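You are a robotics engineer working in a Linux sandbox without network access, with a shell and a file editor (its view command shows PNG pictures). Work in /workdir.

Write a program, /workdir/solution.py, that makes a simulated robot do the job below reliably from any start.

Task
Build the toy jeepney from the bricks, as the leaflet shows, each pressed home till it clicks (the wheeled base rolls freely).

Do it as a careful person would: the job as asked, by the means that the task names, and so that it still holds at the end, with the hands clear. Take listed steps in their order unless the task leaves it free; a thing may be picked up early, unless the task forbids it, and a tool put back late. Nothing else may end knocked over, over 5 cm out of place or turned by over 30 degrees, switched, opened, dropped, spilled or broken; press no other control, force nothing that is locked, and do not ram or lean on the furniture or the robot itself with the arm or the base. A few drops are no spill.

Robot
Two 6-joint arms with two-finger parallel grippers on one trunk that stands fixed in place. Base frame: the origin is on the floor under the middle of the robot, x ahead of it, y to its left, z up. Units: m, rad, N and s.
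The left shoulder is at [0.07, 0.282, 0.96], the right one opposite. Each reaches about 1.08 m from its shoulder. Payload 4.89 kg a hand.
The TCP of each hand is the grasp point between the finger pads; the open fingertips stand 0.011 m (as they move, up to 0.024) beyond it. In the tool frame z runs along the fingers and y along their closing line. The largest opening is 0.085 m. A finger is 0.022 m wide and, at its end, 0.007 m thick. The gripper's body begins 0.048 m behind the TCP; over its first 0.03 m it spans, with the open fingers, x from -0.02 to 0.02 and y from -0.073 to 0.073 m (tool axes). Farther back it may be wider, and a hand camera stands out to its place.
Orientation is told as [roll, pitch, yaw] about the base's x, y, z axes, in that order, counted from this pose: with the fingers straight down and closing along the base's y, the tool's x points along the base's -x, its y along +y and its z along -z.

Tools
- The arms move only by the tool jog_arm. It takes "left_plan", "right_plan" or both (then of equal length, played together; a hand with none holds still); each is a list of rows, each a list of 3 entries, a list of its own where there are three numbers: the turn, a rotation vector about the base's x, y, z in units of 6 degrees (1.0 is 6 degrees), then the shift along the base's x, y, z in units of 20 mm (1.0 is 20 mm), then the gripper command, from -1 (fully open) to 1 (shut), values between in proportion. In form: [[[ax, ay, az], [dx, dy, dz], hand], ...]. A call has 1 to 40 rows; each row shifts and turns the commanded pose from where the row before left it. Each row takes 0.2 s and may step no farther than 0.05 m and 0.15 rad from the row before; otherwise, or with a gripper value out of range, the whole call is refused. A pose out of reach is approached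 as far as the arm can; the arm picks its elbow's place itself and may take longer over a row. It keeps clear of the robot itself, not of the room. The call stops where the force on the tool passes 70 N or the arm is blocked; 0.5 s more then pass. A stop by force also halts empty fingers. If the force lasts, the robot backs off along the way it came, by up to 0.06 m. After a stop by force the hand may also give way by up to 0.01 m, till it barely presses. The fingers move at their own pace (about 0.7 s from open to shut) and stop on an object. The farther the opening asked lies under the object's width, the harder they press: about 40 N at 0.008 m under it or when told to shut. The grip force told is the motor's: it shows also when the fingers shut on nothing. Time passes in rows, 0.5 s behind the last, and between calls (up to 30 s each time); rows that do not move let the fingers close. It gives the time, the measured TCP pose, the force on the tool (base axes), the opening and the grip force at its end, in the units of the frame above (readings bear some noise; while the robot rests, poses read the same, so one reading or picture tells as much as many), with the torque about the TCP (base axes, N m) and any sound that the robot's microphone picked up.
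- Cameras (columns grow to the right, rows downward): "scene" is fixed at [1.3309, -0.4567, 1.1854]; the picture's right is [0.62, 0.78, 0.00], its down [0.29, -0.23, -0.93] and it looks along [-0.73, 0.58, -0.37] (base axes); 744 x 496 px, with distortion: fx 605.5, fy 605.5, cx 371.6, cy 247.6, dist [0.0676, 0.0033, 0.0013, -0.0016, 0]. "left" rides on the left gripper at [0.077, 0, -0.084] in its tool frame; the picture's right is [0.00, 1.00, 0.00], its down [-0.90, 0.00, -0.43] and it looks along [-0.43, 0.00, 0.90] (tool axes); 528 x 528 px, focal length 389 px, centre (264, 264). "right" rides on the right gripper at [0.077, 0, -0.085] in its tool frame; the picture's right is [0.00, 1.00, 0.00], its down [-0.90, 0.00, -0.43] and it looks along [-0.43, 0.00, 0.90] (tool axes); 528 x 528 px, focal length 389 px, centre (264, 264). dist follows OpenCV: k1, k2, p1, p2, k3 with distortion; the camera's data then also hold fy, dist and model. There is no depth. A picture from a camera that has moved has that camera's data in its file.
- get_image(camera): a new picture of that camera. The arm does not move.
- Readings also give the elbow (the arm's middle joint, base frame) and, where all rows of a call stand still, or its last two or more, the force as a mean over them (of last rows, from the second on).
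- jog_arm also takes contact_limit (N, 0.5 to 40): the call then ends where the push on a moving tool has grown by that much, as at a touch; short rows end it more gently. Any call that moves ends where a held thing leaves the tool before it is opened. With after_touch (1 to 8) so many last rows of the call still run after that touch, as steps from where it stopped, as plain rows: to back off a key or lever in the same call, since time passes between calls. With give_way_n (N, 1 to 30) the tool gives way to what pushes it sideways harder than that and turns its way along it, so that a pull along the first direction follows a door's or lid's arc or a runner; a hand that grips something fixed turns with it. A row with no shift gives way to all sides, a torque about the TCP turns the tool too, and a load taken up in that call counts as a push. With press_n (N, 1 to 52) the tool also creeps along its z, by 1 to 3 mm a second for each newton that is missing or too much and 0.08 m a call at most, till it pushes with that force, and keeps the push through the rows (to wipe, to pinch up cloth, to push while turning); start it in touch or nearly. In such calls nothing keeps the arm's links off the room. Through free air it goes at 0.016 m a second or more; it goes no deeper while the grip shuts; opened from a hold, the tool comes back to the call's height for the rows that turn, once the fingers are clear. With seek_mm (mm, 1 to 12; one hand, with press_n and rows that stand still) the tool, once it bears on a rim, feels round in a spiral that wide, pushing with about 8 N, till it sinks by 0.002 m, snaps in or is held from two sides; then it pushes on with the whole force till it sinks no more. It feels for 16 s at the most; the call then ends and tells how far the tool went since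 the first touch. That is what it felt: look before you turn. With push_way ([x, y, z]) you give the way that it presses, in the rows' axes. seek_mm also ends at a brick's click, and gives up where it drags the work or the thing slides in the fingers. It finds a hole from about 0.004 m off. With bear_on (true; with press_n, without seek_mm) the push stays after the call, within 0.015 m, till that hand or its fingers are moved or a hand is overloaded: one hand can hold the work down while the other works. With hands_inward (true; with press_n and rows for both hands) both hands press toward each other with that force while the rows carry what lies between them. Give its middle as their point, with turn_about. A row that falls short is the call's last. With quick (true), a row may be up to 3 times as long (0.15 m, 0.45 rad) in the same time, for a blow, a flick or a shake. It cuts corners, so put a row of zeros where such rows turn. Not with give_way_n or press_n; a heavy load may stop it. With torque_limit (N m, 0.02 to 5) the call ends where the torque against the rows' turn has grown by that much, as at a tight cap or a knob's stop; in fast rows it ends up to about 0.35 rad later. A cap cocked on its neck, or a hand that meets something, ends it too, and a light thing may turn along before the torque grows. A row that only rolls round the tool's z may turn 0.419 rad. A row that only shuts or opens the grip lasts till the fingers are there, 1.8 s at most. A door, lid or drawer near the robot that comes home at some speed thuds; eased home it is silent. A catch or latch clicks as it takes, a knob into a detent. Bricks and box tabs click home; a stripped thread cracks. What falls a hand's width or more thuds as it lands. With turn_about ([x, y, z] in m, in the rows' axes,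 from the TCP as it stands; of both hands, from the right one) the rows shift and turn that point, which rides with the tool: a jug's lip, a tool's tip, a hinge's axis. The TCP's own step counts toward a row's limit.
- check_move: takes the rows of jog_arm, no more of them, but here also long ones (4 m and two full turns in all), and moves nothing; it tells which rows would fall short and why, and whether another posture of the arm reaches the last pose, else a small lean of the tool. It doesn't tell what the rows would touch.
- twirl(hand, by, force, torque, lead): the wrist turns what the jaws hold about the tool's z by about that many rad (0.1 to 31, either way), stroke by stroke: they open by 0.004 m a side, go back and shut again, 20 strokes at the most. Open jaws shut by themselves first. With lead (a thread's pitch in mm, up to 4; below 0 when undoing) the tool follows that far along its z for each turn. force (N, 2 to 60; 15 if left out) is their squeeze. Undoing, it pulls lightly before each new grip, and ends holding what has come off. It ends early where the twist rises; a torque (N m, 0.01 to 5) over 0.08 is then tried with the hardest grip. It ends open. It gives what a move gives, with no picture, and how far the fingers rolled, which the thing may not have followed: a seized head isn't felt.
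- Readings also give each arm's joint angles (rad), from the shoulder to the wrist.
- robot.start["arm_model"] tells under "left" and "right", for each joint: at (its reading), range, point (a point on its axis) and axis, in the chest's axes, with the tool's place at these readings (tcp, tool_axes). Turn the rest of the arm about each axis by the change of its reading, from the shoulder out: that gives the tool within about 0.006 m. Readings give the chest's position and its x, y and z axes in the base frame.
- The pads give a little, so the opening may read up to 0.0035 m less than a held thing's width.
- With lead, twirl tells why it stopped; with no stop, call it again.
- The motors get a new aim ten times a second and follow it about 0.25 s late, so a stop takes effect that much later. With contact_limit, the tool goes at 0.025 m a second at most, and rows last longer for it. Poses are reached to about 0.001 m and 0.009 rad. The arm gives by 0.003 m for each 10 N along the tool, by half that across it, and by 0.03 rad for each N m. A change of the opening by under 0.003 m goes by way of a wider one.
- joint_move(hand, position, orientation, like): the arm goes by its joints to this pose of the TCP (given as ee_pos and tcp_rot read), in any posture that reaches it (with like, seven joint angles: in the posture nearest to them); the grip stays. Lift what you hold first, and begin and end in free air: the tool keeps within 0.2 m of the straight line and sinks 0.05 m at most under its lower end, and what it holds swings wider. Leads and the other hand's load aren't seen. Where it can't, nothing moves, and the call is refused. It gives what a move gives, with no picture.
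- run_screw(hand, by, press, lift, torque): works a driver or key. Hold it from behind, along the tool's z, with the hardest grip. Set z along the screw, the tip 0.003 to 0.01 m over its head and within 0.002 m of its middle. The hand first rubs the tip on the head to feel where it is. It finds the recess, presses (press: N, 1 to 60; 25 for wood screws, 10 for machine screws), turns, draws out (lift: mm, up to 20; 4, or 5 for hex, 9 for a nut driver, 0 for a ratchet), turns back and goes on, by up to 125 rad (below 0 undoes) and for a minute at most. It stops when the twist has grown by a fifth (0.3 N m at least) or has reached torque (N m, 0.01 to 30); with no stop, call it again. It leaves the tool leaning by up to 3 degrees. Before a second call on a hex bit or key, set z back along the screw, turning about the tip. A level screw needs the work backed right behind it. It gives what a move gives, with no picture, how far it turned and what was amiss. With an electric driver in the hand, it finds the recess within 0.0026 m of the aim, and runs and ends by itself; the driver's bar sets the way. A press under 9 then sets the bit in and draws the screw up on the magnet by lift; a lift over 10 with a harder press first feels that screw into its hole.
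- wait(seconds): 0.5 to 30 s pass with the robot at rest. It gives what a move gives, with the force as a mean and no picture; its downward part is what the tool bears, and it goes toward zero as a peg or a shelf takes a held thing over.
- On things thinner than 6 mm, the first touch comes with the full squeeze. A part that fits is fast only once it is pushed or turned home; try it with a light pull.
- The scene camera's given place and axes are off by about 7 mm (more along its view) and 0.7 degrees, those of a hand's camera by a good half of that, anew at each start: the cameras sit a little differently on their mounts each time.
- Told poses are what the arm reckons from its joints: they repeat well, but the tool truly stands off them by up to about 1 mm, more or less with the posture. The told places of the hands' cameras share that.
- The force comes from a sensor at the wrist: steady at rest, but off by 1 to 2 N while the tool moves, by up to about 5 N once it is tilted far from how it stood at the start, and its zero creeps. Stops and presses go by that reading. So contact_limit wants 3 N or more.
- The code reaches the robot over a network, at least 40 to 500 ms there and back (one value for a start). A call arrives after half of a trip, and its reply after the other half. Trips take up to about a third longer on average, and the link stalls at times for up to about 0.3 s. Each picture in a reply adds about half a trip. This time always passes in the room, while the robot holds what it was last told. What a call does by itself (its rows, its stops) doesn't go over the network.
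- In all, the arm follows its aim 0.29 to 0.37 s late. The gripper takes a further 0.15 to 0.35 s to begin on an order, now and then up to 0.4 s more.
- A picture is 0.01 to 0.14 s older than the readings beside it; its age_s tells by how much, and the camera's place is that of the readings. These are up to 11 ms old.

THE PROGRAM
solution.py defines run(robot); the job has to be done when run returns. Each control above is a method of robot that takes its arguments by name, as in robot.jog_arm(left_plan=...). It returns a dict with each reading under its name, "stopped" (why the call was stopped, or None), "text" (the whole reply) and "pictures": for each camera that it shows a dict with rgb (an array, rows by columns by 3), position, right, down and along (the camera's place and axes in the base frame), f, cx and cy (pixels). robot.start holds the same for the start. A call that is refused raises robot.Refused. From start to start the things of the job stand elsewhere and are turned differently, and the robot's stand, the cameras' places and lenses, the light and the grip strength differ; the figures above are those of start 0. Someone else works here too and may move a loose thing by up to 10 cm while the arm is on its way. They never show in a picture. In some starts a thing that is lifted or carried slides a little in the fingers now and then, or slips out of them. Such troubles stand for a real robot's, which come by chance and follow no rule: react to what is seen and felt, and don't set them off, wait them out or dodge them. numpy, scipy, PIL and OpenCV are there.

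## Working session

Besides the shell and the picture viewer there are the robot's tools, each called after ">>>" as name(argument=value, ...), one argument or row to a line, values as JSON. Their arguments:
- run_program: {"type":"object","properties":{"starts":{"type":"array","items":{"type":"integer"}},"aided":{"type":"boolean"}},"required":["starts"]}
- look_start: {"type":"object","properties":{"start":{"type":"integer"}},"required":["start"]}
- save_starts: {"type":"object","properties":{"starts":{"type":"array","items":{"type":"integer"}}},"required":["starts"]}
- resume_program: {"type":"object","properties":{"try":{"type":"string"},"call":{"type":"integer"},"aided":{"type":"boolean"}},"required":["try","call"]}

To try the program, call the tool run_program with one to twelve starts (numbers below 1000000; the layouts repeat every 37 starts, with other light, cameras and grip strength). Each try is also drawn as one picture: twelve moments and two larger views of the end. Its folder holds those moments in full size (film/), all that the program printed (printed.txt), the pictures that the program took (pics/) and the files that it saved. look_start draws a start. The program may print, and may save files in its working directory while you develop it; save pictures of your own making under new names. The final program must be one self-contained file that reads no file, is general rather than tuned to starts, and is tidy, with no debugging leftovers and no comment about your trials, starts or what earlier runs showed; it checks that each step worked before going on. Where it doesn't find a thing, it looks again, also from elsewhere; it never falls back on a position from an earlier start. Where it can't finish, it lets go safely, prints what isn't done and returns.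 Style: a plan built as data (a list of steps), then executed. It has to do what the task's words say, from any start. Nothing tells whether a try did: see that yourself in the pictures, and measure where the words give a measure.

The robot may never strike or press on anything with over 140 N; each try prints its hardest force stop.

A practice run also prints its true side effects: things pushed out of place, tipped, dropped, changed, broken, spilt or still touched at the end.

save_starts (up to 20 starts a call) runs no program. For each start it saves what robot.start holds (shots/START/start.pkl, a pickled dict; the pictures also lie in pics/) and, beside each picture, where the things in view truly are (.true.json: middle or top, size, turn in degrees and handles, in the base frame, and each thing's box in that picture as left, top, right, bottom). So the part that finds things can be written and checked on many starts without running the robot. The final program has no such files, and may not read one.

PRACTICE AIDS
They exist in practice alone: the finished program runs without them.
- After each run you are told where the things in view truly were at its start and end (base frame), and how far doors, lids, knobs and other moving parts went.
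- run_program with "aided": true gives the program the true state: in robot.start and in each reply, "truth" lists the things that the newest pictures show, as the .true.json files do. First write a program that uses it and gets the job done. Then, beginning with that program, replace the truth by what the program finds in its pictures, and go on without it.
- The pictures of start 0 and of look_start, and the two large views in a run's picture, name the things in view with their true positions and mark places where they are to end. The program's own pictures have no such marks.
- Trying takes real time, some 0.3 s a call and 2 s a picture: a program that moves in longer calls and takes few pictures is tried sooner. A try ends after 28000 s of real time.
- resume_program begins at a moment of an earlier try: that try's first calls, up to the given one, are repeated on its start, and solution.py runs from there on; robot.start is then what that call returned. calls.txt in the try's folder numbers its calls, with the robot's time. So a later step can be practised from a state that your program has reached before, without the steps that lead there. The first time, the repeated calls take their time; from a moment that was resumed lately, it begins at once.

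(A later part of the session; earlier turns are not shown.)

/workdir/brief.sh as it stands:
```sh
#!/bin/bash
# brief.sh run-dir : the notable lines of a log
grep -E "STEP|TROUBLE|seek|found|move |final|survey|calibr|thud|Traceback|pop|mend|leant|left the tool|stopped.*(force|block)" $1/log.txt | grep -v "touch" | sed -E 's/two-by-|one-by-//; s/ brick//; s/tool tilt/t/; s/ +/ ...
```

>>> run_program(
  starts=[1,3,9,12,13,14],
  aided=true,
)

```text
start 1: the program ran to its end; ended at 1313 s after 575 calls; force stops 0; side effects: none; picture: runs/025_start1/film.png
truly, at the start (base frame, m): dark grey wheeled base middle [0.567, 0.134, 0.747], turned 180.0 degrees; red two-by-four brick middle [1.03, -0.02, 0.732], turned 51.0 degrees; red two-by-four brick middle [0.924, 0.035, 0.741], turned -55.0 degrees; blue two-by-four brick middle [0.809, 0.038, 0.741], turned 1.0 degrees; green two-by-two brick middle [0.799, 0.125, 0.741], turned -17.0 degrees; yellow round brick middle [0.872, 0.111, 0.741], turned 38.0 degrees; yellow round brick middle [0.752, 0.008, 0.741], turned -31.0 degrees; green two-by-two sloped brick middle [0.42, 0.107, 0.741], turned -73.0 degrees; white one-by-four window frame middle [0.862, -0.108, 0.75], turned -74.0 degrees; white one-by-four window frame middle [0.402, 0.197, 0.75], turned 118.0 degrees; white one-by-four window frame middle [0.452, 0.002, 0.75], turned 175.0 degrees; yellow two-by-six building plate middle [0.685, 0.155, 0.734], turned -115.0 degrees; yellow two-by-six building plate middle [0.637, -0.093, 0.734], turned -115.0 degrees; orange two-by-two brick middle [0.303, -0.013, 0.732], turned -111.0 degrees; red one-by-two brick middle [0.713, 0.02, 0.741], turned 76.0 degrees; jeepney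 leaflet middle [0.684, 0.345, 0.853], turned 0.0 degrees
truly, at the end (base frame, m): dark grey wheeled base middle [0.589, 0.133, 0.747], turned 179.0 degrees; red two-by-four brick middle [0.558, 0.15, 0.773], turned -1.0 degrees; red two-by-four brick middle [0.557, 0.118, 0.773], turned 179.0 degrees; blue two-by-four brick middle [0.605, 0.133, 0.773], turned 89.0 degrees; green two-by-two brick middle [0.637, 0.132, 0.773], turned -1.0 degrees; yellow round brick middle [0.646, 0.156, 0.773], turned -52.0 degrees; yellow round brick middle [0.645, 0.108, 0.773], turned 87.0 degrees; green two-by-two sloped brick middle [0.637, 0.132, 0.792], turned -1.0 degrees; white one-by-four window frame middle [0.613, 0.133, 0.802], turned -91.0 degrees; white one-by-four window frame middle [0.558, 0.158, 0.802], turned 179.0 degrees; white one-by-four window frame middle [0.557, 0.11, 0.802], turned 179.0 degrees; yellow two-by-six building plate middle [0.573, 0.118, 0.824], turned 179.0 degrees; yellow two-by-six building plate middle [0.574, 0.15, 0.824], turned -1.0 degrees; orange two-by-two brick middle [0.557, 0.134, 0.837], turned -91.0 degrees; red one-by-two brick middle [0.613, 0.133, 0.837], turned 89.0 degrees; jeepney leaflet middle [0.684, 0.345, 0.853], turned 0.0 degrees
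truly, parts that move: toy wheel turns from 0 (shut) to 360 (open) degrees: 0 at the start, -101 to 0 on the way, -93.7 at the end
The jeepney is built.
done 14 cpu 313

start 3: the program ran to its end; ended at 339 s after 127 calls; force stops 0; side effects: none; picture: runs/025_start3/film.png
truly, at the start (base frame, m): dark grey wheeled base middle [0.618, 0.085, 0.747], turned -103.0 degrees; red two-by-four brick middle [1.038, -0.071, 0.732], turned -12.0 degrees; red two-by-four brick middle [0.967, -0.039, 0.741], turned 95.0 degrees; blue two-by-four brick middle [0.736, 0.044, 0.741], turned 154.0 degrees; green two-by-two brick middle [0.374, 0.168, 0.741], turned 75.0 degrees; yellow round brick middle [0.764, 0.119, 0.741], turned 89.0 degrees; yellow round brick middle [0.67, -0.015, 0.741], turned 26.0 degrees; green two-by-two sloped brick middle [0.596, -0.048, 0.741], turned 121.0 degrees; white one-by-four window frame middle [0.876, 0.075, 0.75], turned -18.0 degrees; white one-by-four window frame middle [0.312, -0.057, 0.741], turned -75.0 degrees; white one-by-four window frame middle [0.448, 0.124, 0.75], turned 65.0 degrees; yellow two-by-six building plate middle [0.317, 0.041, 0.73], turned 129.0 degrees; yellow two-by-six building plate middle [0.696, -0.101, 0.734], turned 29.0 degrees; orange two-by-two brick middle [0.607, -0.124, 0.737], turned -12.0 degrees; red one-by-two brick middle [0.519, 0.198, 0.741], turned 20.0 degrees; toy wheel middle [0.59, 0.142, 0.743], turned to 0.0 degrees (shut 0.0, open 360.0)
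truly, at the end (base frame, m): dark grey wheeled base middle [0.619, 0.087, 0.747], turned -104.0 degrees; red two-by-four brick middle [1.038, -0.071, 0.732], turned -12.0 degrees; red two-by-four brick middle [0.627, 0.052, 0.773], turned 76.0 degrees; blue two-by-four brick middle [0.736, 0.044, 0.741], turned 154.0 degrees; yellow round brick middle [0.764, 0.119, 0.741], turned 89.0 degrees; yellow round brick middle [0.67, -0.015, 0.741], turned 26.0 degrees; green two-by-two sloped brick middle [0.596, -0.048, 0.741], turned 121.0 degrees; white one-by-four window frame middle [0.876, 0.075, 0.75], turned -18.0 degrees; white one-by-four window frame middle [0.312, -0.057, 0.741], turned -75.0 degrees; white one-by-four window frame middle [0.448, 0.124, 0.75], turned 65.0 degrees; yellow two-by-six building plate middle [0.317, 0.041, 0.73], turned 129.0 degrees; yellow two-by-six building plate middle [0.696, -0.101, 0.734], turned 29.0 degrees; orange two-by-two brick middle [0.607, -0.124, 0.737], turned -11.0 degrees; red one-by-two brick middle [0.519, 0.198, 0.741], turned 20.0 degrees; jeepney leaflet middle [0.675, 0.327, 0.853], turned 2.0 degrees
truly, parts that move: toy wheel turns from 0 (shut) to 360 (open) degrees: 0 at the start, -6.9 to 0 on the way, -5.9 at the end
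Stopped: no hand can take the red two-by-four brick to its place. Not done: red two-by-four brick, blue two-by-four brick, green two-by-two brick, yellow round brick, yellow round brick, green sloped brick, white window frame, white window frame, white window frame, yellow two-by-six plate, yellow two-by-six plate, orange two-by-two brick, red one-by-two brick
done 1 cpu 77

start 9: the program ran to its end; ended at 1218 s after 663 calls; force stops 0; side effects: none; picture: runs/025_start9/film.png
truly, at the start (base frame, m): dark grey wheeled base middle [0.57, 0.198, 0.747], turned 178.0 degrees; red two-by-four brick middle [0.856, -0.054, 0.741], turned -117.0 degrees; red two-by-four brick middle [0.908, 0.174, 0.741], turned -4.0 degrees; blue two-by-four brick middle [0.785, 0.223, 0.741], turned -72.0 degrees; green two-by-two brick middle [0.871, 0.057, 0.741], turned -67.0 degrees; yellow round brick middle [0.845, 0.008, 0.741], turned -167.0 degrees; yellow round brick middle [0.981, -0.01, 0.741], turned -14.0 degrees; green two-by-two sloped brick middle [0.478, -0.054, 0.741], turned 107.0 degrees; white one-by-four window frame middle [0.777, 0.082, 0.75], turned 87.0 degrees; white one-by-four window frame middle [0.364, 0.239, 0.741], turned 56.0 degrees; white one-by-four window frame middle [0.724, 0.03, 0.75], turned 128.0 degrees; yellow two-by-six building plate middle [0.375, -0.016, 0.731], turned 46.0 degrees; yellow two-by-six building plate middle [0.661, -0.056, 0.734], turned -6.0 degrees; orange two-by-two brick middle [0.398, 0.083, 0.739], turned -35.0 degrees; red one-by-two brick middle [0.452, 0.228, 0.741], turned 4.0 degrees; jeepney leaflet middle [0.722, 0.376, 0.853], turned -1.0 degrees
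truly, at the end (base frame, m): dark grey wheeled base middle [0.6, 0.136, 0.747], turned 177.0 degrees; red two-by-four brick middle [0.567, 0.122, 0.773], turned -3.0 degrees; red two-by-four brick middle [0.569, 0.154, 0.773], turned -3.0 degrees; blue two-by-four brick middle [0.616, 0.135, 0.773], turned -93.0 degrees; green two-by-two brick middle [0.648, 0.134, 0.773], turned -93.0 degrees; yellow round brick middle [0.654, 0.109, 0.773], turned -54.0 degrees; yellow round brick middle [0.657, 0.157, 0.773], turned -132.0 degrees; green two-by-two sloped brick middle [0.648, 0.134, 0.792], turned -3.0 degrees; white one-by-four window frame middle [0.624, 0.135, 0.802], turned 87.0 degrees; white one-by-four window frame middle [0.569, 0.162, 0.802], turned 177.0 degrees; white one-by-four window frame middle [0.567, 0.114, 0.802], turned -3.0 degrees; yellow two-by-six building plate middle [0.585, 0.153, 0.824], turned -3.0 degrees; yellow two-by-six building plate middle [0.583, 0.121, 0.824], turned -3.0 degrees; orange two-by-two brick middle [0.568, 0.138, 0.837], turned -3.0 degrees; red one-by-two brick middle [0.624, 0.135, 0.837], turned 87.0 degrees
truly, parts that move: toy wheel turns from 0 (shut) to 360 (open) degrees: 0 at the start, -99.5 to 0 on the way, -99.5 at the end
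The jeepney is built.
done 14 cpu 176

start 12: the program ran to its end; ended at 984 s after 532 calls; force stops 0; side effects: none; picture: runs/025_start12/film.png
truly, at the start (base frame, m): dark grey wheeled base middle [0.79, 0.074, 0.747], turned -41.0 degrees; red two-by-four brick middle [0.767, -0.166, 0.741], turned 134.0 degrees; red two-by-four brick middle [0.957, -0.296, 0.732], turned 87.0 degrees; blue two-by-four brick middle [0.764, -0.25, 0.741], turned -87.0 degrees; green two-by-two brick middle [0.748, -0.055, 0.741], turned 6.0 degrees; yellow round brick middle [0.557, -0.075, 0.741], turned -71.0 degrees; yellow round brick middle [0.678, -0.076, 0.741], turned 93.0 degrees; green two-by-two sloped brick middle [0.571, 0.279, 0.741], turned -97.0 degrees; white one-by-four window frame middle [0.878, -0.17, 0.75], turned 14.0 degrees; white one-by-four window frame middle [0.476, 0.122, 0.75], turned 50.0 degrees; white one-by-four window frame middle [0.569, 0.17, 0.75], turned -146.0 degrees; yellow two-by-six building plate middle [0.47, 0.251, 0.725], turned -139.0 degrees; yellow two-by-six building plate middle [0.631, -0.124, 0.734], turned 145.0 degrees; orange two-by-two brick middle [0.583, 0.096, 0.741], turned -38.0 degrees; red one-by-two brick middle [0.389, 0.133, 0.732], turned 44.0 degrees; toy wheel middle [0.727, 0.076, 0.743], turned to -0.0 degrees (shut 0.0, open 360.0)
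truly, at the end (base frame, m): dark grey wheeled base middle [0.716, 0.048, 0.747], turned -41.0 degrees; red two-by-four brick middle [0.75, 0.039, 0.773], turned -41.0 degrees; red two-by-four brick middle [0.729, 0.015, 0.773], turned 139.0 degrees; blue two-by-four brick middle [0.703, 0.058, 0.773], turned -131.0 degrees; green two-by-two brick middle [0.679, 0.079, 0.773], turned 49.0 degrees; yellow round brick middle [0.657, 0.066, 0.773], turned 13.0 degrees; yellow round brick middle [0.689, 0.103, 0.773], turned -7.0 degrees; green two-by-two sloped brick middle [0.679, 0.079, 0.792], turned 139.0 degrees; white one-by-four window frame middle [0.724, 0.009, 0.802], turned 139.0 degrees; white one-by-four window frame middle [0.697, 0.064, 0.802], turned -131.0 degrees; white one-by-four window frame middle [0.755, 0.045, 0.802], turned 139.0 degrees; yellow two-by-six building plate middle [0.717, 0.025, 0.824], turned -41.0 degrees; yellow two-by-six building plate middle [0.738, 0.05, 0.824], turned 139.0 degrees; orange two-by-two brick middle [0.74, 0.027, 0.837], turned -41.0 degrees; red one-by-two brick middle [0.697, 0.064, 0.837], turned -131.0 degrees
truly, parts that move: toy wheel turns from 0 (shut) to 360 (open) degrees: -0 at the start, -0 to 76.8 on the way, 76.8 at the end
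The jeepney is built.
done 14 cpu 166

start 13: the program ran to its end; ended at 1117 s after 610 calls; force stops 0; side effects: none; picture: runs/025_start13/film.png
truly, at the start (base frame, m): dark grey wheeled base middle [0.74, 0.153, 0.747], turned -31.0 degrees; red two-by-four brick middle [0.759, -0.111, 0.741], turned 158.0 degrees; red two-by-four brick middle [0.891, -0.18, 0.741], turned 119.0 degrees; blue two-by-four brick middle [1.027, -0.295, 0.732], turned 74.0 degrees; green two-by-two brick middle [0.923, -0.073, 0.741], turned -65.0 degrees; yellow round brick middle [0.769, -0.256, 0.732], turned -126.0 degrees; yellow round brick middle [0.721, -0.035, 0.741], turned -126.0 degrees; green two-by-two sloped brick middle [0.528, 0.13, 0.741], turned 110.0 degrees; white one-by-four window frame middle [0.924, 0.027, 0.75], turned 38.0 degrees; white one-by-four window frame middle [0.513, 0.231, 0.741], turned -37.0 degrees; white one-by-four window frame middle [0.627, 0.201, 0.75], turned -129.0 degrees; yellow two-by-six building plate middle [0.646, -0.065, 0.734], turned 90.0 degrees; yellow two-by-six building plate middle [0.532, 0.01, 0.733], turned 146.0 degrees; orange two-by-two brick middle [0.721, 0.037, 0.741], turned -25.0 degrees; red one-by-two brick middle [0.799, 0.004, 0.741], turned -47.0 degrees; toy wheel middle [0.719, 0.212, 0.743], turned to 0.0 degrees (shut 0.0, open 360.0)
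truly, at the end (base frame, m): dark grey wheeled base middle [0.757, 0.143, 0.747], turned -31.0 degrees; red two-by-four brick middle [0.793, 0.141, 0.773], turned 149.0 degrees; red two-by-four brick middle [0.776, 0.113, 0.773], turned 149.0 degrees; blue two-by-four brick middle [0.743, 0.151, 0.773], turned 59.0 degrees; green two-by-two brick middle [0.716, 0.168, 0.773], turned -121.0 degrees; yellow round brick middle [0.696, 0.151, 0.773], turned -79.0 degrees; yellow round brick middle [0.721, 0.193, 0.773], turned 144.0 degrees; green two-by-two sloped brick middle [0.716, 0.168, 0.792], turned 149.0 degrees; white one-by-four window frame middle [0.772, 0.106, 0.802], turned 149.0 degrees; white one-by-four window frame middle [0.736, 0.156, 0.801], turned 59.0 degrees; white one-by-four window frame middle [0.797, 0.148, 0.802], turned -31.0 degrees; yellow two-by-six building plate middle [0.779, 0.149, 0.824], turned 149.0 degrees; yellow two-by-six building plate middle [0.762, 0.121, 0.824], turned 149.0 degrees; orange two-by-two brick middle [0.784, 0.127, 0.837], turned -31.0 degrees; red one-by-two brick middle [0.736, 0.156, 0.837], turned -121.0 degrees
truly, parts that move: toy wheel turns from 0 (shut) to 360 (open) degrees: 0 at the start, 0 to 77.5 on the way, 57.6 at the end
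The jeepney is built.
done 14 cpu 139

start 14: the program ran to its end; ended at 1046 s after 635 calls; force stops 0; side effects: none; picture: runs/025_start14/film.png
truly, at the start (base frame, m): dark grey wheeled base middle [0.667, 0.184, 0.747], turned 180.0 degrees; red two-by-four brick middle [0.877, 0.02, 0.741], turned -33.0 degrees; red two-by-four brick middle [0.909, 0.093, 0.741], turned 178.0 degrees; blue two-by-four brick middle [0.981, -0.057, 0.741], turned -104.0 degrees; green two-by-two brick middle [0.774, 0.017, 0.741], turned 20.0 degrees; yellow round brick middle [0.834, 0.092, 0.741], turned -55.0 degrees; yellow round brick middle [0.748, 0.068, 0.741], turned 148.0 degrees; green two-by-two sloped brick middle [0.413, -0.012, 0.732], turned -20.0 degrees; white one-by-four window frame middle [0.777, 0.228, 0.75], turned 25.0 degrees; white one-by-four window frame middle [0.678, 0.015, 0.75], turned -120.0 degrees; white one-by-four window frame middle [0.587, 0.012, 0.75], turned 55.0 degrees; yellow two-by-six building plate middle [0.535, 0.16, 0.734], turned 172.0 degrees; yellow two-by-six building plate middle [0.778, -0.034, 0.734], turned -3.0 degrees; orange two-by-two brick middle [0.412, 0.08, 0.732], turned 49.0 degrees; red one-by-two brick middle [0.651, -0.077, 0.732], turned 91.0 degrees; jeepney leaflet middle [0.701, 0.381, 0.853], turned 3.0 degrees
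truly, at the end (base frame, m): dark grey wheeled base middle [0.698, 0.183, 0.747], turned -180.0 degrees; red two-by-four brick middle [0.666, 0.167, 0.773], turned -180.0 degrees; red two-by-four brick middle [0.666, 0.199, 0.773], turned -180.0 degrees; blue two-by-four brick middle [0.714, 0.183, 0.773], turned -90.0 degrees; green two-by-two brick middle [0.746, 0.183, 0.773], turned 0.0 degrees; yellow round brick middle [0.754, 0.207, 0.773], turned -145.0 degrees; yellow round brick middle [0.754, 0.159, 0.773], turned -109.0 degrees; green two-by-two sloped brick middle [0.746, 0.183, 0.792], turned 0.0 degrees; white one-by-four window frame middle [0.666, 0.207, 0.802], turned 0.0 degrees; white one-by-four window frame middle [0.666, 0.159, 0.802], turned -180.0 degrees; white one-by-four window frame middle [0.722, 0.183, 0.802], turned 90.0 degrees; yellow two-by-six building plate middle [0.682, 0.167, 0.824], turned -180.0 degrees; yellow two-by-six building plate middle [0.682, 0.199, 0.824], turned 0.0 degrees; orange two-by-two brick middle [0.666, 0.183, 0.837], turned 90.0 degrees; red one-by-two brick middle [0.722, 0.183, 0.837], turned 90.0 degrees; jeepney leaflet middle [0.701, 0.381, 0.853], turned 3.0 degrees
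truly, parts that move: toy wheel turns from 0 (shut) to 360 (open) degrees: 0 at the start, -128.3 to 0.7 on the way, -128.3 at the end
The jeepney is built.
done 14 cpu 156
```

```bash
cd /workdir; for s in 1 9 12 13 14; do echo "== $s"; ./brief.sh runs/025_start$s 110 | grep -E "TROUBLE|pop|mend|leant|final|thud|seek|block|force"; grep -c click runs/025_start$s/log.txt; done; tail -30 runs/025_start3/log.txt | cut -c1-200
```

```text
== 1
     1076 TROUBLE the car is no longer where it was [l]
     1301 final [0.61, 0.67, 0.61, 0.7, 0.49, 0.71, 0.68, 0.68, 0.7, 0.61, 0.7, 0.68, 0.69, 0.63, 0.71]
14
== 9
     484 TROUBLE the yellow round slipped
     500 seek yellow round [0.8 0.2 0.8]
     824 > heard: thud | stopped in row 9 (left hand): the held thing left the tool; the commanded pose is now the
     824 TROUBLE the yellow six plate slipped
     834 seek yellow six plate [0.6 0. 0.9]
     1015 TROUBLE the fingers did not close on the yellow six plate [l]
     1207 final [0.63, 0.76, 0.69, 0.75, 0.6, 0.79, 0.73, 0.74, 0.72, 0.66, 0.82, 0.78, 0.78, 0.72, 0.78]
14
== 12
     973 final [0.66, 0.83, 0.63, 0.7, 0.51, 0.75, 0.71, 0.7, 0.76, 0.75, 0.79, 0.79, 0.77, 0.74, 0.76]
14
== 13
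     378 TROUBLE the green two slipped
     393 seek green two [ 0.8 -0.1 0.8]
     897 TROUBLE the fingers did not close on the yellow six plate [l]
     994 seek orange two [0.7 0. 0.7]
     1108 final [0.62, 0.75, 0.86, 0.66, 0.48, 0.69, 0.72, 0.72, 0.75, 0.82, 0.76, 0.78, 0.82, 0.73, 0.76]
14
== 14
     1035 final [0.63, 0.73, 0.7, 0.68, 0.53, 0.77, 0.77, 0.71, 0.76, 0.76, 0.77, 0.76, 0.76, 0.69, 0.79]
14
  196    track 30 base 0.85 [-0.   0.2 -0.   0.1 -0.  -0. ] 
  196   offset [ 0.3  0.4  8.  -0.3 -0.1 -0.3] side 0.6 high 8.0
  201   lined up [-0.3, 0.17, -0.0] tol 0.39
  203     > stopped in row 7 (right hand): touch w 63.7
  203    track 31 brick 0.83 [-0.   0.  -0.   0.1  0.  -0. ] 
  203    track 31 base 0.85 [ 0.2 -0.5 -0.   0.1 -0.  -0.4] 
  203   offset [ 0.1 -0.1  3.4 -0.4 -0.1  0. ] side 0.1 high 3.4
  206   press 14 [-1.6 -0.  11.9] 0 sunk 0.4
  208     > heard: click w 63.7
  208   press 24 [-3.   0.3 20.4] 1 sunk 3.3
  209   eased [-3.8  1.  23.6] 1
  213    track 32 base 0.85 [ 1.6  0.2  0.1  0.1 -0.  -0. ] 
  213    track 32 brick 0.82 [ 0.1  0.   0.2 -0.  -0.1 -0.1] 
  213   offset [ 0.1  0.   0.2 -0.  -0.1 -0.1] side 0.1 high 0.2
  213 STEP 1 red two-by-four brick
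  222 inspect 34 red two-by-four brick [1.78, 1.78] err [ 0.2 -0.6 -0.5] tilt 0
  222   offset [ -21.8 -461.3  -38.7   -0.1    0.4   91.9] side 508.3 high -38.7
  222 TROUBLE no hand can take the red two-by-four brick to its place
  240 inspect 36 jeepney [1.76, 1.76] err [-0.5 -0.5 -0.2] tilt 0
  260 inspect 38 red two-by-four brick [1.81, 1.8] err [ 0.  -0.4 -0.5] tilt 0
  260   offset [ -21.6 -461.1  -40.6    0.     0.    91.9] side 508.1 high -40.6
  260 TROUBLE no hand can take the red two-by-four brick to its place
  277 inspect 40 jeepney [1.77, 1.77] err [-0.6 -0.3 -0. ] tilt 0
  295 inspect 42 red two-by-four brick [1.78, 1.78] err [-0.8 -0.4 -0.8] tilt 0
  295   offset [ -21.9 -460.4  -41.3    0.    -0.1   91.9] side 507.3 high -41.3
  295 TROUBLE no hand can take the red two-by-four brick to its place
  312 inspect 44 jeepney [1.76, 1.76] err [-0.7 -0.4  0. ] tilt 0
  330 inspect 46 red two-by-four brick [1.79, 1.79] err [ 0.1 -0.4 -0.5] tilt 0
  330   offset [ -21.6 -461.5  -40.9   -0.    -0.    91.9] side 508.4 high -40.9
  330 TROUBLE no hand can take the red two-by-four brick to its place
```

```bash
cd /workdir && cat src/65_grasp.py src/50_space.py; cat t36.py
```

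```text
# ---------------------------------------------------------------- choosing hands and grips

CARRY_Z = MAT_Z + 0.052
GROUND_GAP = 0.0013
CREEP = 0.012
SPARE_OPENINGS = (0.016, 0.010, 0.005)
PITCHES = np.radians([0, 15, -15, 25, -25, 32, -32, 38, -38, 44, -44, 50, -50, 56, -56])
PAD = np.stack(np.meshgrid(np.linspace(-0.011, 0.011, 12), [0], np.linspace(-0.026, 0, 14)), -1).reshape(-1, 3)


@dataclass
class Move:
    """Takes a body from start to goal (None: its place on the car), with the tool at this pose on it."""
    hand: Hand
    body: Body
    start: np.ndarray
    tool: np.ndarray
    width: float
    opening: float
    cost: float
    goal: np.ndarray = None


def way_up(T):
    """The steepest direction in which open fingers can leave what stands between them."""
    return unit(Z_AXIS - T[:3, 1] * T[2, 1])


def tumble_rank(T):
    """0 for a part that stands upright, 1 for one on its side, 2 for one on its studs."""
    return round(tilt_of(T) / (np.pi / 2))


def closing_lines(shape, P):
    """The level directions in which the fingers can close on a shape at P, each with its width there."""
    R, size = P[:3, :3], shape.size
    if shape is ROUND and tumble_rank(P) == 1:
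        lines = [(unit(np.cross(R[:, 2], Z_AXIS)), size[0]), (R[:, 2], size[2] + STUD_H)]
    elif shape is ROUND:
        lines = [(R @ (np.cos(a), np.sin(a), 0), size[0]) for a in np.arange(12) * np.pi / 12]
    else:
        lines = zip(R.T, size + (0, 0, STUD_H))
    return [(axis, width) for axis, width in lines if abs(axis[2]) < 0.6 and width < 0.07]


class Planner:
    """Works out the next move that brings a part toward its place."""

    def __init__(self, room, hands, car):
        self.room, self.hands, self.car = room, hands, car

    def reaches(self, hand, T, stretch=MAX_STRETCH - 0.003, roll=MAX_ROLL - 0.04):
        _, needed_stretch, needed_roll, _ = hand.arm.solve(T)
        return (needed_stretch < stretch and abs(needed_roll) < roll
                and all(self.room.arm_fits(hand, shifted(T, height * way_up(T)), 0.002) for height in (0, 0.05)))

    def opening_for(self, hand, T, width, body):
        """The widest useful opening with which the fingers can come down to T round the body, or None."""
        if self.reaches(hand, T) and self.room.ground_gap(apply(T, finger_points(width))) > 0.6 * GROUND_GAP:
            for spare in SPARE_OPENINGS:
                points = apply(T, finger_points(width + spare))
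                if all(self.room.ground_gap(points + height * way_up(T)) > 0.0003
                       and self.room.body_gap(points + height * way_up(T), [body]) > 0.002
                       for height in (0, 0.012, 0.03)):
                    return width + spare
        return None

    def mounts(self, step, car_pose):
        """The hands and grips with which the step's part can be pressed on, as (hand, tool, width, cost)."""
        found = []
        for hand, (rank, grip) in itertools.product(self.hands, enumerate(step.grips)):
            for tool in grip.tools():
                T = car_pose @ step.slot @ tool
                if self.reaches(hand, T, 0.785, 2.8):
                    camera_side = (step.slot @ tool)[:2, 0] @ step.away
                    found.append((hand, tool, grip.width, rank + hand.arm.solve(T)[1] - 0.25 * camera_side))
        return found

    def direct(self, body, P, mounts):
        """The best move that takes the body from P straight to the car, or None."""
        moves = []
        for turn, (hand, tool, width, cost) in itertools.product(range(body.shape.turns), mounts):
            start = P @ flat(0, 0, 0, 2 * np.pi * turn / body.shape.turns)
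            opening = tumble_rank(start) == 0 and self.opening_for(hand, start @ tool, width, body)
            if opening:
                moves.append(Move(hand, body, start, tool, width, opening,
                                  cost + self.strain(hand, start @ tool, opening - width)))
        return min(moves, key=lambda move: move.cost, default=None)

    def strain(self, hand, T, spare):
        _, stretch, roll, _ = hand.arm.solve(T)
        return 0.05 * abs(roll) + max(abs(roll) - 2.7, 0) + 12 * max(stretch - 0.76, 0) - 70 * spare

    def grip_at(self, shape, P, lie, axis, width, pitch, end):
        """The tool's pose for closing along axis on a shape at P, and how much of the pads then touches it.

        The fingers keep clear of the ground, also once the shape is turned as in lie.  They take
        it by the middle (end 0) or toward one of its ends (1 or -1).
        """
        up, later_up = unit(Z_AXIS - axis * axis[2]), P[:3, :3] @ lie[2, :3]
        along = np.cross(axis, up)
        T = np.eye(4)
        T[:3, :3] = np.c_[-along, axis, -up] @ pose(rotvec=(0, pitch, 0))[:3, :3]
        corners, middle = apply(P, shape.corners), apply(P, shape.middle)
        middle = middle + end * 0.3 * np.ptp(corners @ along) * along
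        T[:3, 3] = middle + max(corners[:, 2].max() - 0.045 - middle[2], 0) * up - T[:3, 2] * (tip_length(width) - 0.008)
        for centring in (1, 1, 0):
            T = shifted(T, max(GROUND_GAP - self.room.ground_gap(apply(T, finger_points(width))), 0) * up)
            sunk = (corners @ later_up).min() - (apply(T, finger_points(width)) @ later_up).min()
            T = shifted(T, max(GROUND_GAP + sunk, 0) * later_up)
            pad = apply(T, PAD + tip_length(width) * Z_AXIS)
            touching = box_distance(pad, P @ pose(shape.middle), shape.size / 2) < 0
            if touching.sum() < 6:
                return None, 0
            T = shifted(T, centring * along * (along @ (middle - pad[touching].mean(axis=0))))
        return T, touching.sum()

    def loose_grips(self, body, P, rank):
        """The ways to take the body up at P and turn it to this tumble rank; each goal tells how it then lies."""
        for (axis, width), sign, quarters in itertools.product(closing_lines(body.shape, P), (1, -1), (0, 1, -1)):
            lie = levelled(turned(P, quarters * np.pi / 2 * sign * axis))
            if tumble_rank(lie) != rank or (quarters and rank == tumble_rank(P)):
                continue
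            for pitch, end in itertools.product(PITCHES[np.abs(PITCHES + quarters * np.pi / 2) < 1.03], (0, 1, -1)):
                end_helps = end * pitch > 0.6 or pitch == 0 and 0.06 < body.shape.size[0] < 0.1
                if end and (not end_helps or quarters or body.shape is ROUND):
                    continue
                T, contact = self.grip_at(body.shape, P, lie, sign * axis, width, pitch, end)
                for hand in self.hands if contact else ():
                    opening = self.opening_for(hand, T, width, body)
                    if opening:
                        cost = pitch ** 2 + (pitch + quarters * np.pi / 2) ** 2 + 10 / contact + 0.3 * abs(end)
                        yield Move(hand, body, P, inverse(P) @ T, width, opening,
                                   cost + self.strain(hand, T, opening - width), lie)

    def free_spots(self, body, shun):
        """Places on the mat with room for the body, the handiest first."""
        radius = np.linalg.norm(body.shape.size[:2]) / 2
        grid = apply(self.room.mat, np.stack(np.meshgrid(np.arange(-0.28, 0.29, 0.02), np.arange(-0.14, 0.15, 0.02),
                                                         [MAT_SIZE[2] + 0.005]), -1).reshape(-1, 3))
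        gaps = np.min([box_distance(grid, *box) for box in [self.room.leaflet_box] + [
            box for other in self.room.bodies if other is not body for box in other.boxes]], axis=0) - radius
        reach = np.min([np.linalg.norm(grid - hand.arm.origin, axis=1) for hand in self.hands], axis=0)
        cost = (np.linalg.norm(grid - body.middle, axis=1) + 3 * np.maximum(reach - 0.8, 0)
                - 8 * np.minimum(gaps, 0.03) - 4 * np.minimum(self.room.mat_margin(grid) - radius, 0.04))
        usable = (gaps > -0.3 * radius) & (self.room.mat_margin(grid) > 0.6 * radius + 0.015)
        for point in shun:
            usable &= np.linalg.norm(grid - point, axis=1) > radius + 0.07
        chosen = []
        for spot in grid[usable][np.argsort(cost[usable])]:
            if all(np.linalg.norm(spot - other) > 0.035 for other in chosen):
                chosen.append(spot)
        return np.reshape(chosen, (-1, 3))

    def set_downs(self, move, spot):
        """The poses in which the move can leave its body standing free at the spot, the least turned first."""
        body = move.body
        for yaw in sorted(np.arange(-8, 8) * np.pi / 8, key=abs):
            P = turned(move.goal, yaw * Z_AXIS)
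            P = shifted(P, np.r_[(spot - apply(P, body.shape.middle))[:2], MAT_Z - apply(P, body.shape.corners)[:, 2].min()])
            if self.reaches(move.hand, P @ move.tool, 0.80, 2.9):
                points = apply(P, body.shape.points[::5])
                if (self.room.mat_margin(points).min() > 0.012 and self.room.body_gap(points, [body]) > 0.012
                        and self.opening_for(move.hand, P @ move.tool, move.width + 0.004, body)):
                    yield P

    def relay(self, body, rank, suits, shun=()):
        """The best move that sets the body down on the mat, with this tumble rank, at a pose that suits; or None."""
        moves = sorted(self.loose_grips(body, body.pose, rank), key=lambda move: move.cost)[:8]
        tries = 0
        for spots in np.split(self.free_spots(body, shun), [2, 6, 15]):
            for move, spot in itertools.product(moves, spots):
                for goal in self.set_downs(move, spot):
                    if suits(goal):
                        move.goal = goal
                        return move
                    tries += 1
                    if tries > 400:
                        return None
        return None

    def clearing(self, body, near, possible):
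        """A move that takes away a loose body near the point, so that something becomes possible; or None."""
        others = sorted((other for other in self.room.bodies if other not in (body, self.car)),
                        key=lambda other: np.linalg.norm(other.middle - near))
        for count, other in enumerate(others[:6]):
            with self.room.supposing(others[:count + 1]):
                if not possible():
                    continue

            def helps(P):
                with self.room.supposing(others[:count + 1], [Body(other.shape, P)]):
                    return possible()

            return self.relay(other, tumble_rank(other.pose), helps, [near, self.car.middle])
        return None

    def site_suits(self, P, steps):
        """Whether a car at P stands level, and the hands can press on the parts of all these steps."""
        margins, drift = self.room.mat_margin(apply(P, WHEELS)), 0.005 + 0.001 * len(steps)
        return ((margins.min() > drift or margins.max() < -drift) and tilt_of(P) < 0.03
                and all(self.mounts(step, P) for step in steps))

    def for_car(self, steps):
        """A move toward having the car where these steps can be built on it, or None."""
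        def move():
            return self.relay(self.car, 0, lambda P: self.site_suits(P, steps))

        return move() or self.clearing(self.car, self.car.middle, move)

    def can_take(self, body, P, gone=(), added=()):
        """Whether a hand could take the body up at P, if the room were without some bodies and with others."""
        with self.room.supposing(gone, added):
            return next(self.loose_grips(body, P, tumble_rank(P)), None) is not None

    def for_later(self, due):
        """A move that takes a part out of the way before the car, which grows and creeps, shuts it in; or None."""
        for body in self.room.bodies:
            if body not in (due, self.car) and np.linalg.norm(body.middle - self.car.middle) < 0.2:
                grown = car_shape(max((k for k, step in enumerate(PLAN) if step.shape is body.shape), default=0))
                cars = [Body(grown, self.car.pose @ flat(creep, 0)) for creep in (-CREEP, CREEP)]

                def within_reach(P):
                    return self.can_take(body, P, self.room.bodies, cars)

                move = not within_reach(body.pose) and self.relay(body, tumble_rank(body.pose), within_reach)
                if move:
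                    return move
        return None

    def for_part(self, body, steps):
        """A move toward having the body in the place of the first of these steps, or None."""
        step = steps[0]

        def free_mounts():
            return [(hand, tool, width, cost) for hand, tool, width, cost in self.mounts(step, self.car.pose)
                    if self.room.body_gap(apply(self.car.pose @ step.slot @ tool, finger_points(width + 0.008)),
                                          [self.car, body]) > 0.003]

        def goes_on(P):
            """Whether the body can go on from P: to the car, or at least to standing more upright."""
            return (next(self.loose_grips(body, P, tumble_rank(P) - 1), None) if tumble_rank(P)
                    else self.direct(body, P, mounts))

        def frees_it(P):
            return self.site_suits(P, steps) and self.can_take(body, body.pose, [self.car], [Body(self.car.shape, P)])

        mounts, rank = free_mounts(), tumble_rank(body.pose)
        if not mounts:
            return self.clearing(body, apply(self.car.pose, step.slot[:3, 3]), free_mounts)
        return (self.direct(body, body.pose, mounts) or rank and self.relay(body, rank - 1, goes_on)
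                or self.relay(body, rank, goes_on)
                or self.clearing(body, body.middle, lambda: self.can_take(body, body.pose))
                or not self.can_take(body, body.pose) and self.relay(self.car, 0, frees_it))


# ---------------------------------------------------------------- free space

CAMERA_ON_TOOL = np.array([[0, -0.903, -0.430, 0.077], [1, 0, 0, 0], [0, -0.430, 0.903, -0.0835], [0, 0, 0, 1]])
# The drawers beside the table, what stands on them, the wall and its shelf: (middle, half sizes) in the mat's axes.
FURNITURE = (((0.73, -0.595, -0.11), (0.3, 0.3, 0.3)), ((0.73, -0.66, 0.15), (0.3, 0.3, 0.3)),
             ((0, 0.79, 0.5), (1.5, 0.2, 1.0)), ((0.1, 0.52, 0.935), (0.9, 0.2, 0.2)))


class Room:
    """What the hands have to keep clear of: table, mat, leaflet, the furniture nearby and the bodies on the table."""

    def __init__(self, mat, leaflet):
        self.mat, self.leaflet = mat, leaflet
        self.mat_box = (mat @ pose((0, 0, MAT_SIZE[2] / 2)), MAT_SIZE / 2)
        self.leaflet_box = (leaflet @ LEAFLET_FACE @ pose((0, LEAFLET_LENGTH / 2 - 0.05, -0.1)),
                            np.array([LEAFLET_WIDTH / 2, LEAFLET_LENGTH / 2 + 0.05, 0.1]))
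        self.leaflet_corners = apply(leaflet @ LEAFLET_FACE, corners_of(
            (-LEAFLET_WIDTH / 2 - 0.01, -0.008, -0.005), (LEAFLET_WIDTH / 2 + 0.01, LEAFLET_LENGTH + 0.01, 0.005)))
        self.furniture = [self.leaflet_box] + [(mat @ pose(middle), np.array(half)) for middle, half in FURNITURE]
        self.bodies = []
        self.barred = []

    @contextlib.contextmanager
    def supposing(self, gone, added=()):
        """Lets the room be without some of its bodies, and with others, for a while."""
        bodies = self.bodies
        self.bodies = [body for body in bodies if body not in gone] + list(added)
        try:
            yield
        finally:
            self.bodies = bodies

    def mat_margin(self, points):
        """How far inside the mat's outline the points lie."""
        return (MAT_SIZE[:2] / 2 - np.abs(apply(inverse(self.mat), points)[..., :2])).min(axis=-1)

    def ground(self, point):
        return MAT_Z if self.mat_margin(point) > 0 else TABLE_Z

    def floors(self, point):
        """The planes that a part at this point may rest on; at the mat's edge it may lean outward."""
        floors = [pose((*point[:2], self.ground(point)))]
        if abs(self.mat_margin(point)) < 0.022:
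            inward = unit(np.array([self.mat_margin(point + 0.001 * axis) - self.mat_margin(point) for axis in np.eye(3)]))
            floors.append(pose((*point[:2], (MAT_Z + TABLE_Z) / 2), 0.3 * np.cross(inward, Z_AXIS)))
        return floors

    def misfit(self, body):
        """How far the body floats over the ground or is sunk into it."""
        corners = apply(body.pose, body.shape.corners)
        least, most = ((corners[:, 2] - np.where(self.mat_margin(corners) > edge, MAT_Z, TABLE_Z)).min()
                       for edge in (-0.005, 0.005))
        return max(least, -most, 0)

    def may_hold_part(self, point):
        """Whether the point lies near the mat and not in or behind the leaflet."""
        return self.mat_margin(point) > -0.16 and box_distance(point, *self.leaflet_box) > 0.004

    def ground_gap(self, points):
        return min(points[:, 2].min() - TABLE_Z, box_distance(points, *self.mat_box).min())

    def body_gap(self, points, ignore=()):
        gap, low, high = 1.0, points.min(axis=0) - 0.03, points.max(axis=0) + 0.03
        for body in self.bodies:
            radius = np.linalg.norm(body.shape.size) / 2 + 0.01
            if body not in ignore and np.all((body.middle > low - radius) & (body.middle < high + radius)):
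                near = points[np.linalg.norm(points - body.middle, axis=1) < radius + 0.03]
                if len(near):
                    gap = min(gap, *(box_distance(near, *box).min() for box in body.boxes))
        return min(gap, 0.03)

    def arm_fits(self, hand, T, margin=0.0):
        """Whether the arm reaches T with its links and the gripper's body in the clear."""
        reached, _, _, balls = hand.arm.solve(T)
        centres, radii = balls[:, :3], balls[:, 3] + margin
        if not reached or (centres[:, 2] - radii).min() < MAT_Z + 0.008:
            return False
        if any(who is hand and np.less(separation(T, other), (0.03, 0.1)).all() for who, other in self.barred):
            return False
        low, housing = (centres[:, 2] - radii).min(), apply(T, BODY_POINTS)
        boxes = [box for body in self.bodies if 2 * body.middle[2] - TABLE_Z + 0.02 > low for box in body.boxes]
        if any((box_distance(centres, *box) - radii).min() < 0.008
               for box in self.furniture + hand.arm.robot_boxes + boxes):
            return False
        return min(self.gap(housing), box_distance(housing, *hand.arm.robot_boxes[0]).min()) > 0.005 + margin

    def gap(self, points):
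        """The least distance of the points from anything."""
        return min(self.ground_gap(points), self.body_gap(points),
                   *(box_distance(points, *box).min() - 0.005 for box in self.furniture))

    def passable(self, hand, poses, points, gap=0.012):
        return all(self.arm_fits(hand, T) and self.gap(apply(T, points)) > gap for T in poses)

    def route(self, hand, start, goal, points, step=0.04):
        """Poses from start to goal that keep the arm and these points of the tool clear, or None."""
        refuge = apply(self.leaflet, (0, -0.2, 0))
        for height, retreat in ((0, 0), (0.80, 0), (0.83, 0), (0.86, 0), (0.89, 0), (0.92, 0), (0.92, 0.3), (1.0, 0.6), (1.1, 0.6)):
            stops = [start]
            for T in (start, goal) if height else ():
                home = hand.arm.origin + 0.6 * unit(refuge - hand.arm.origin)
                shift = retreat * (home - T[:3, 3]) * [1, 1, 0] + max(height - T[2, 3], 0) * Z_AXIS
                if np.linalg.norm(shift) > 0.005:
                    stops.append(shifted(T, shift))
            legs = list(itertools.pairwise(stops + [goal]))
            least = min(0.012, *(self.gap(apply(T, points)) - 0.001 for T in (start, goal)))
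            if all(self.passable(hand, hand.arm.path(a, b, 0.015, 0.15), points, least) for a, b in legs):
                return [T for a, b in legs for T in hand.arm.path(a, b, step) + [b] * (b is not goal)]
        return None

    def viewpoints(self, hand, target, distance, opening=MAX_OPENING):
        """Tool poses from which the hand's camera looks at the target, as (pose, direction of sight)."""
        fingers = finger_points(opening)
        outward = np.arctan2(*(target - hand.arm.origin)[1::-1])
        for lean, turn in itertools.product((0.4, 0.7, 0.95), np.arange(-2.4, 2.5, 0.6)):
            T = hand_down((0, 0, 0), outward + turn) @ pose(rotvec=(0, 0.33 - lean, 0))
            sight = T[:3, :3] @ unit(CAMERA_ON_TOOL[:3, :3] @ [0, -0.11, 1])
            T[:3, 3] = target - distance * sight - T[:3, :3] @ CAMERA_ON_TOOL[:3, 3]
            if self.passable(hand, [T], fingers, 0.02):
                yield T, sight


exec(open('dev.py').read())
run=sys.argv[1]; n=int(sys.argv[2]); P,done=state(run,n); step=PLAN[done]; room=P.room
print('done',done,'car',mm(P.car.pose)); 
for b in room.bodies: print(b.shape.name,b.middle.round(3),'yaw %.0f'%np.degrees(yaw_of(b.pose)))
print('site',P.site_suits(P.car.pose,PLAN[done:]),room.mat_margin(apply(P.car.pose,WHEELS)).round(3))
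M=P.mounts(step,P.car.pose); print([(h.side,w,round(c,2)) for h,t,w,c in M])
b=[b for b in room.bodies if b.shape is step.shape][0]
print('direct',P.direct(b,b.pose,M)); print('loose',len(list(P.loose_grips(b,b.pose,0))))
for h,tool,w,c in M:
  for k in range(b.shape.turns):
    T=b.pose@flat(0,0,0,2*np.pi*k/b.shape.turns)@tool
    print(h.side,k,h.arm.solve(T)[:3],P.reaches(h,T),'body %.4f finger %.4f'%(room.body_gap(apply(T,BODY_POINTS)),room.body_gap(apply(T,finger_points(w+.005)),[b])))
```

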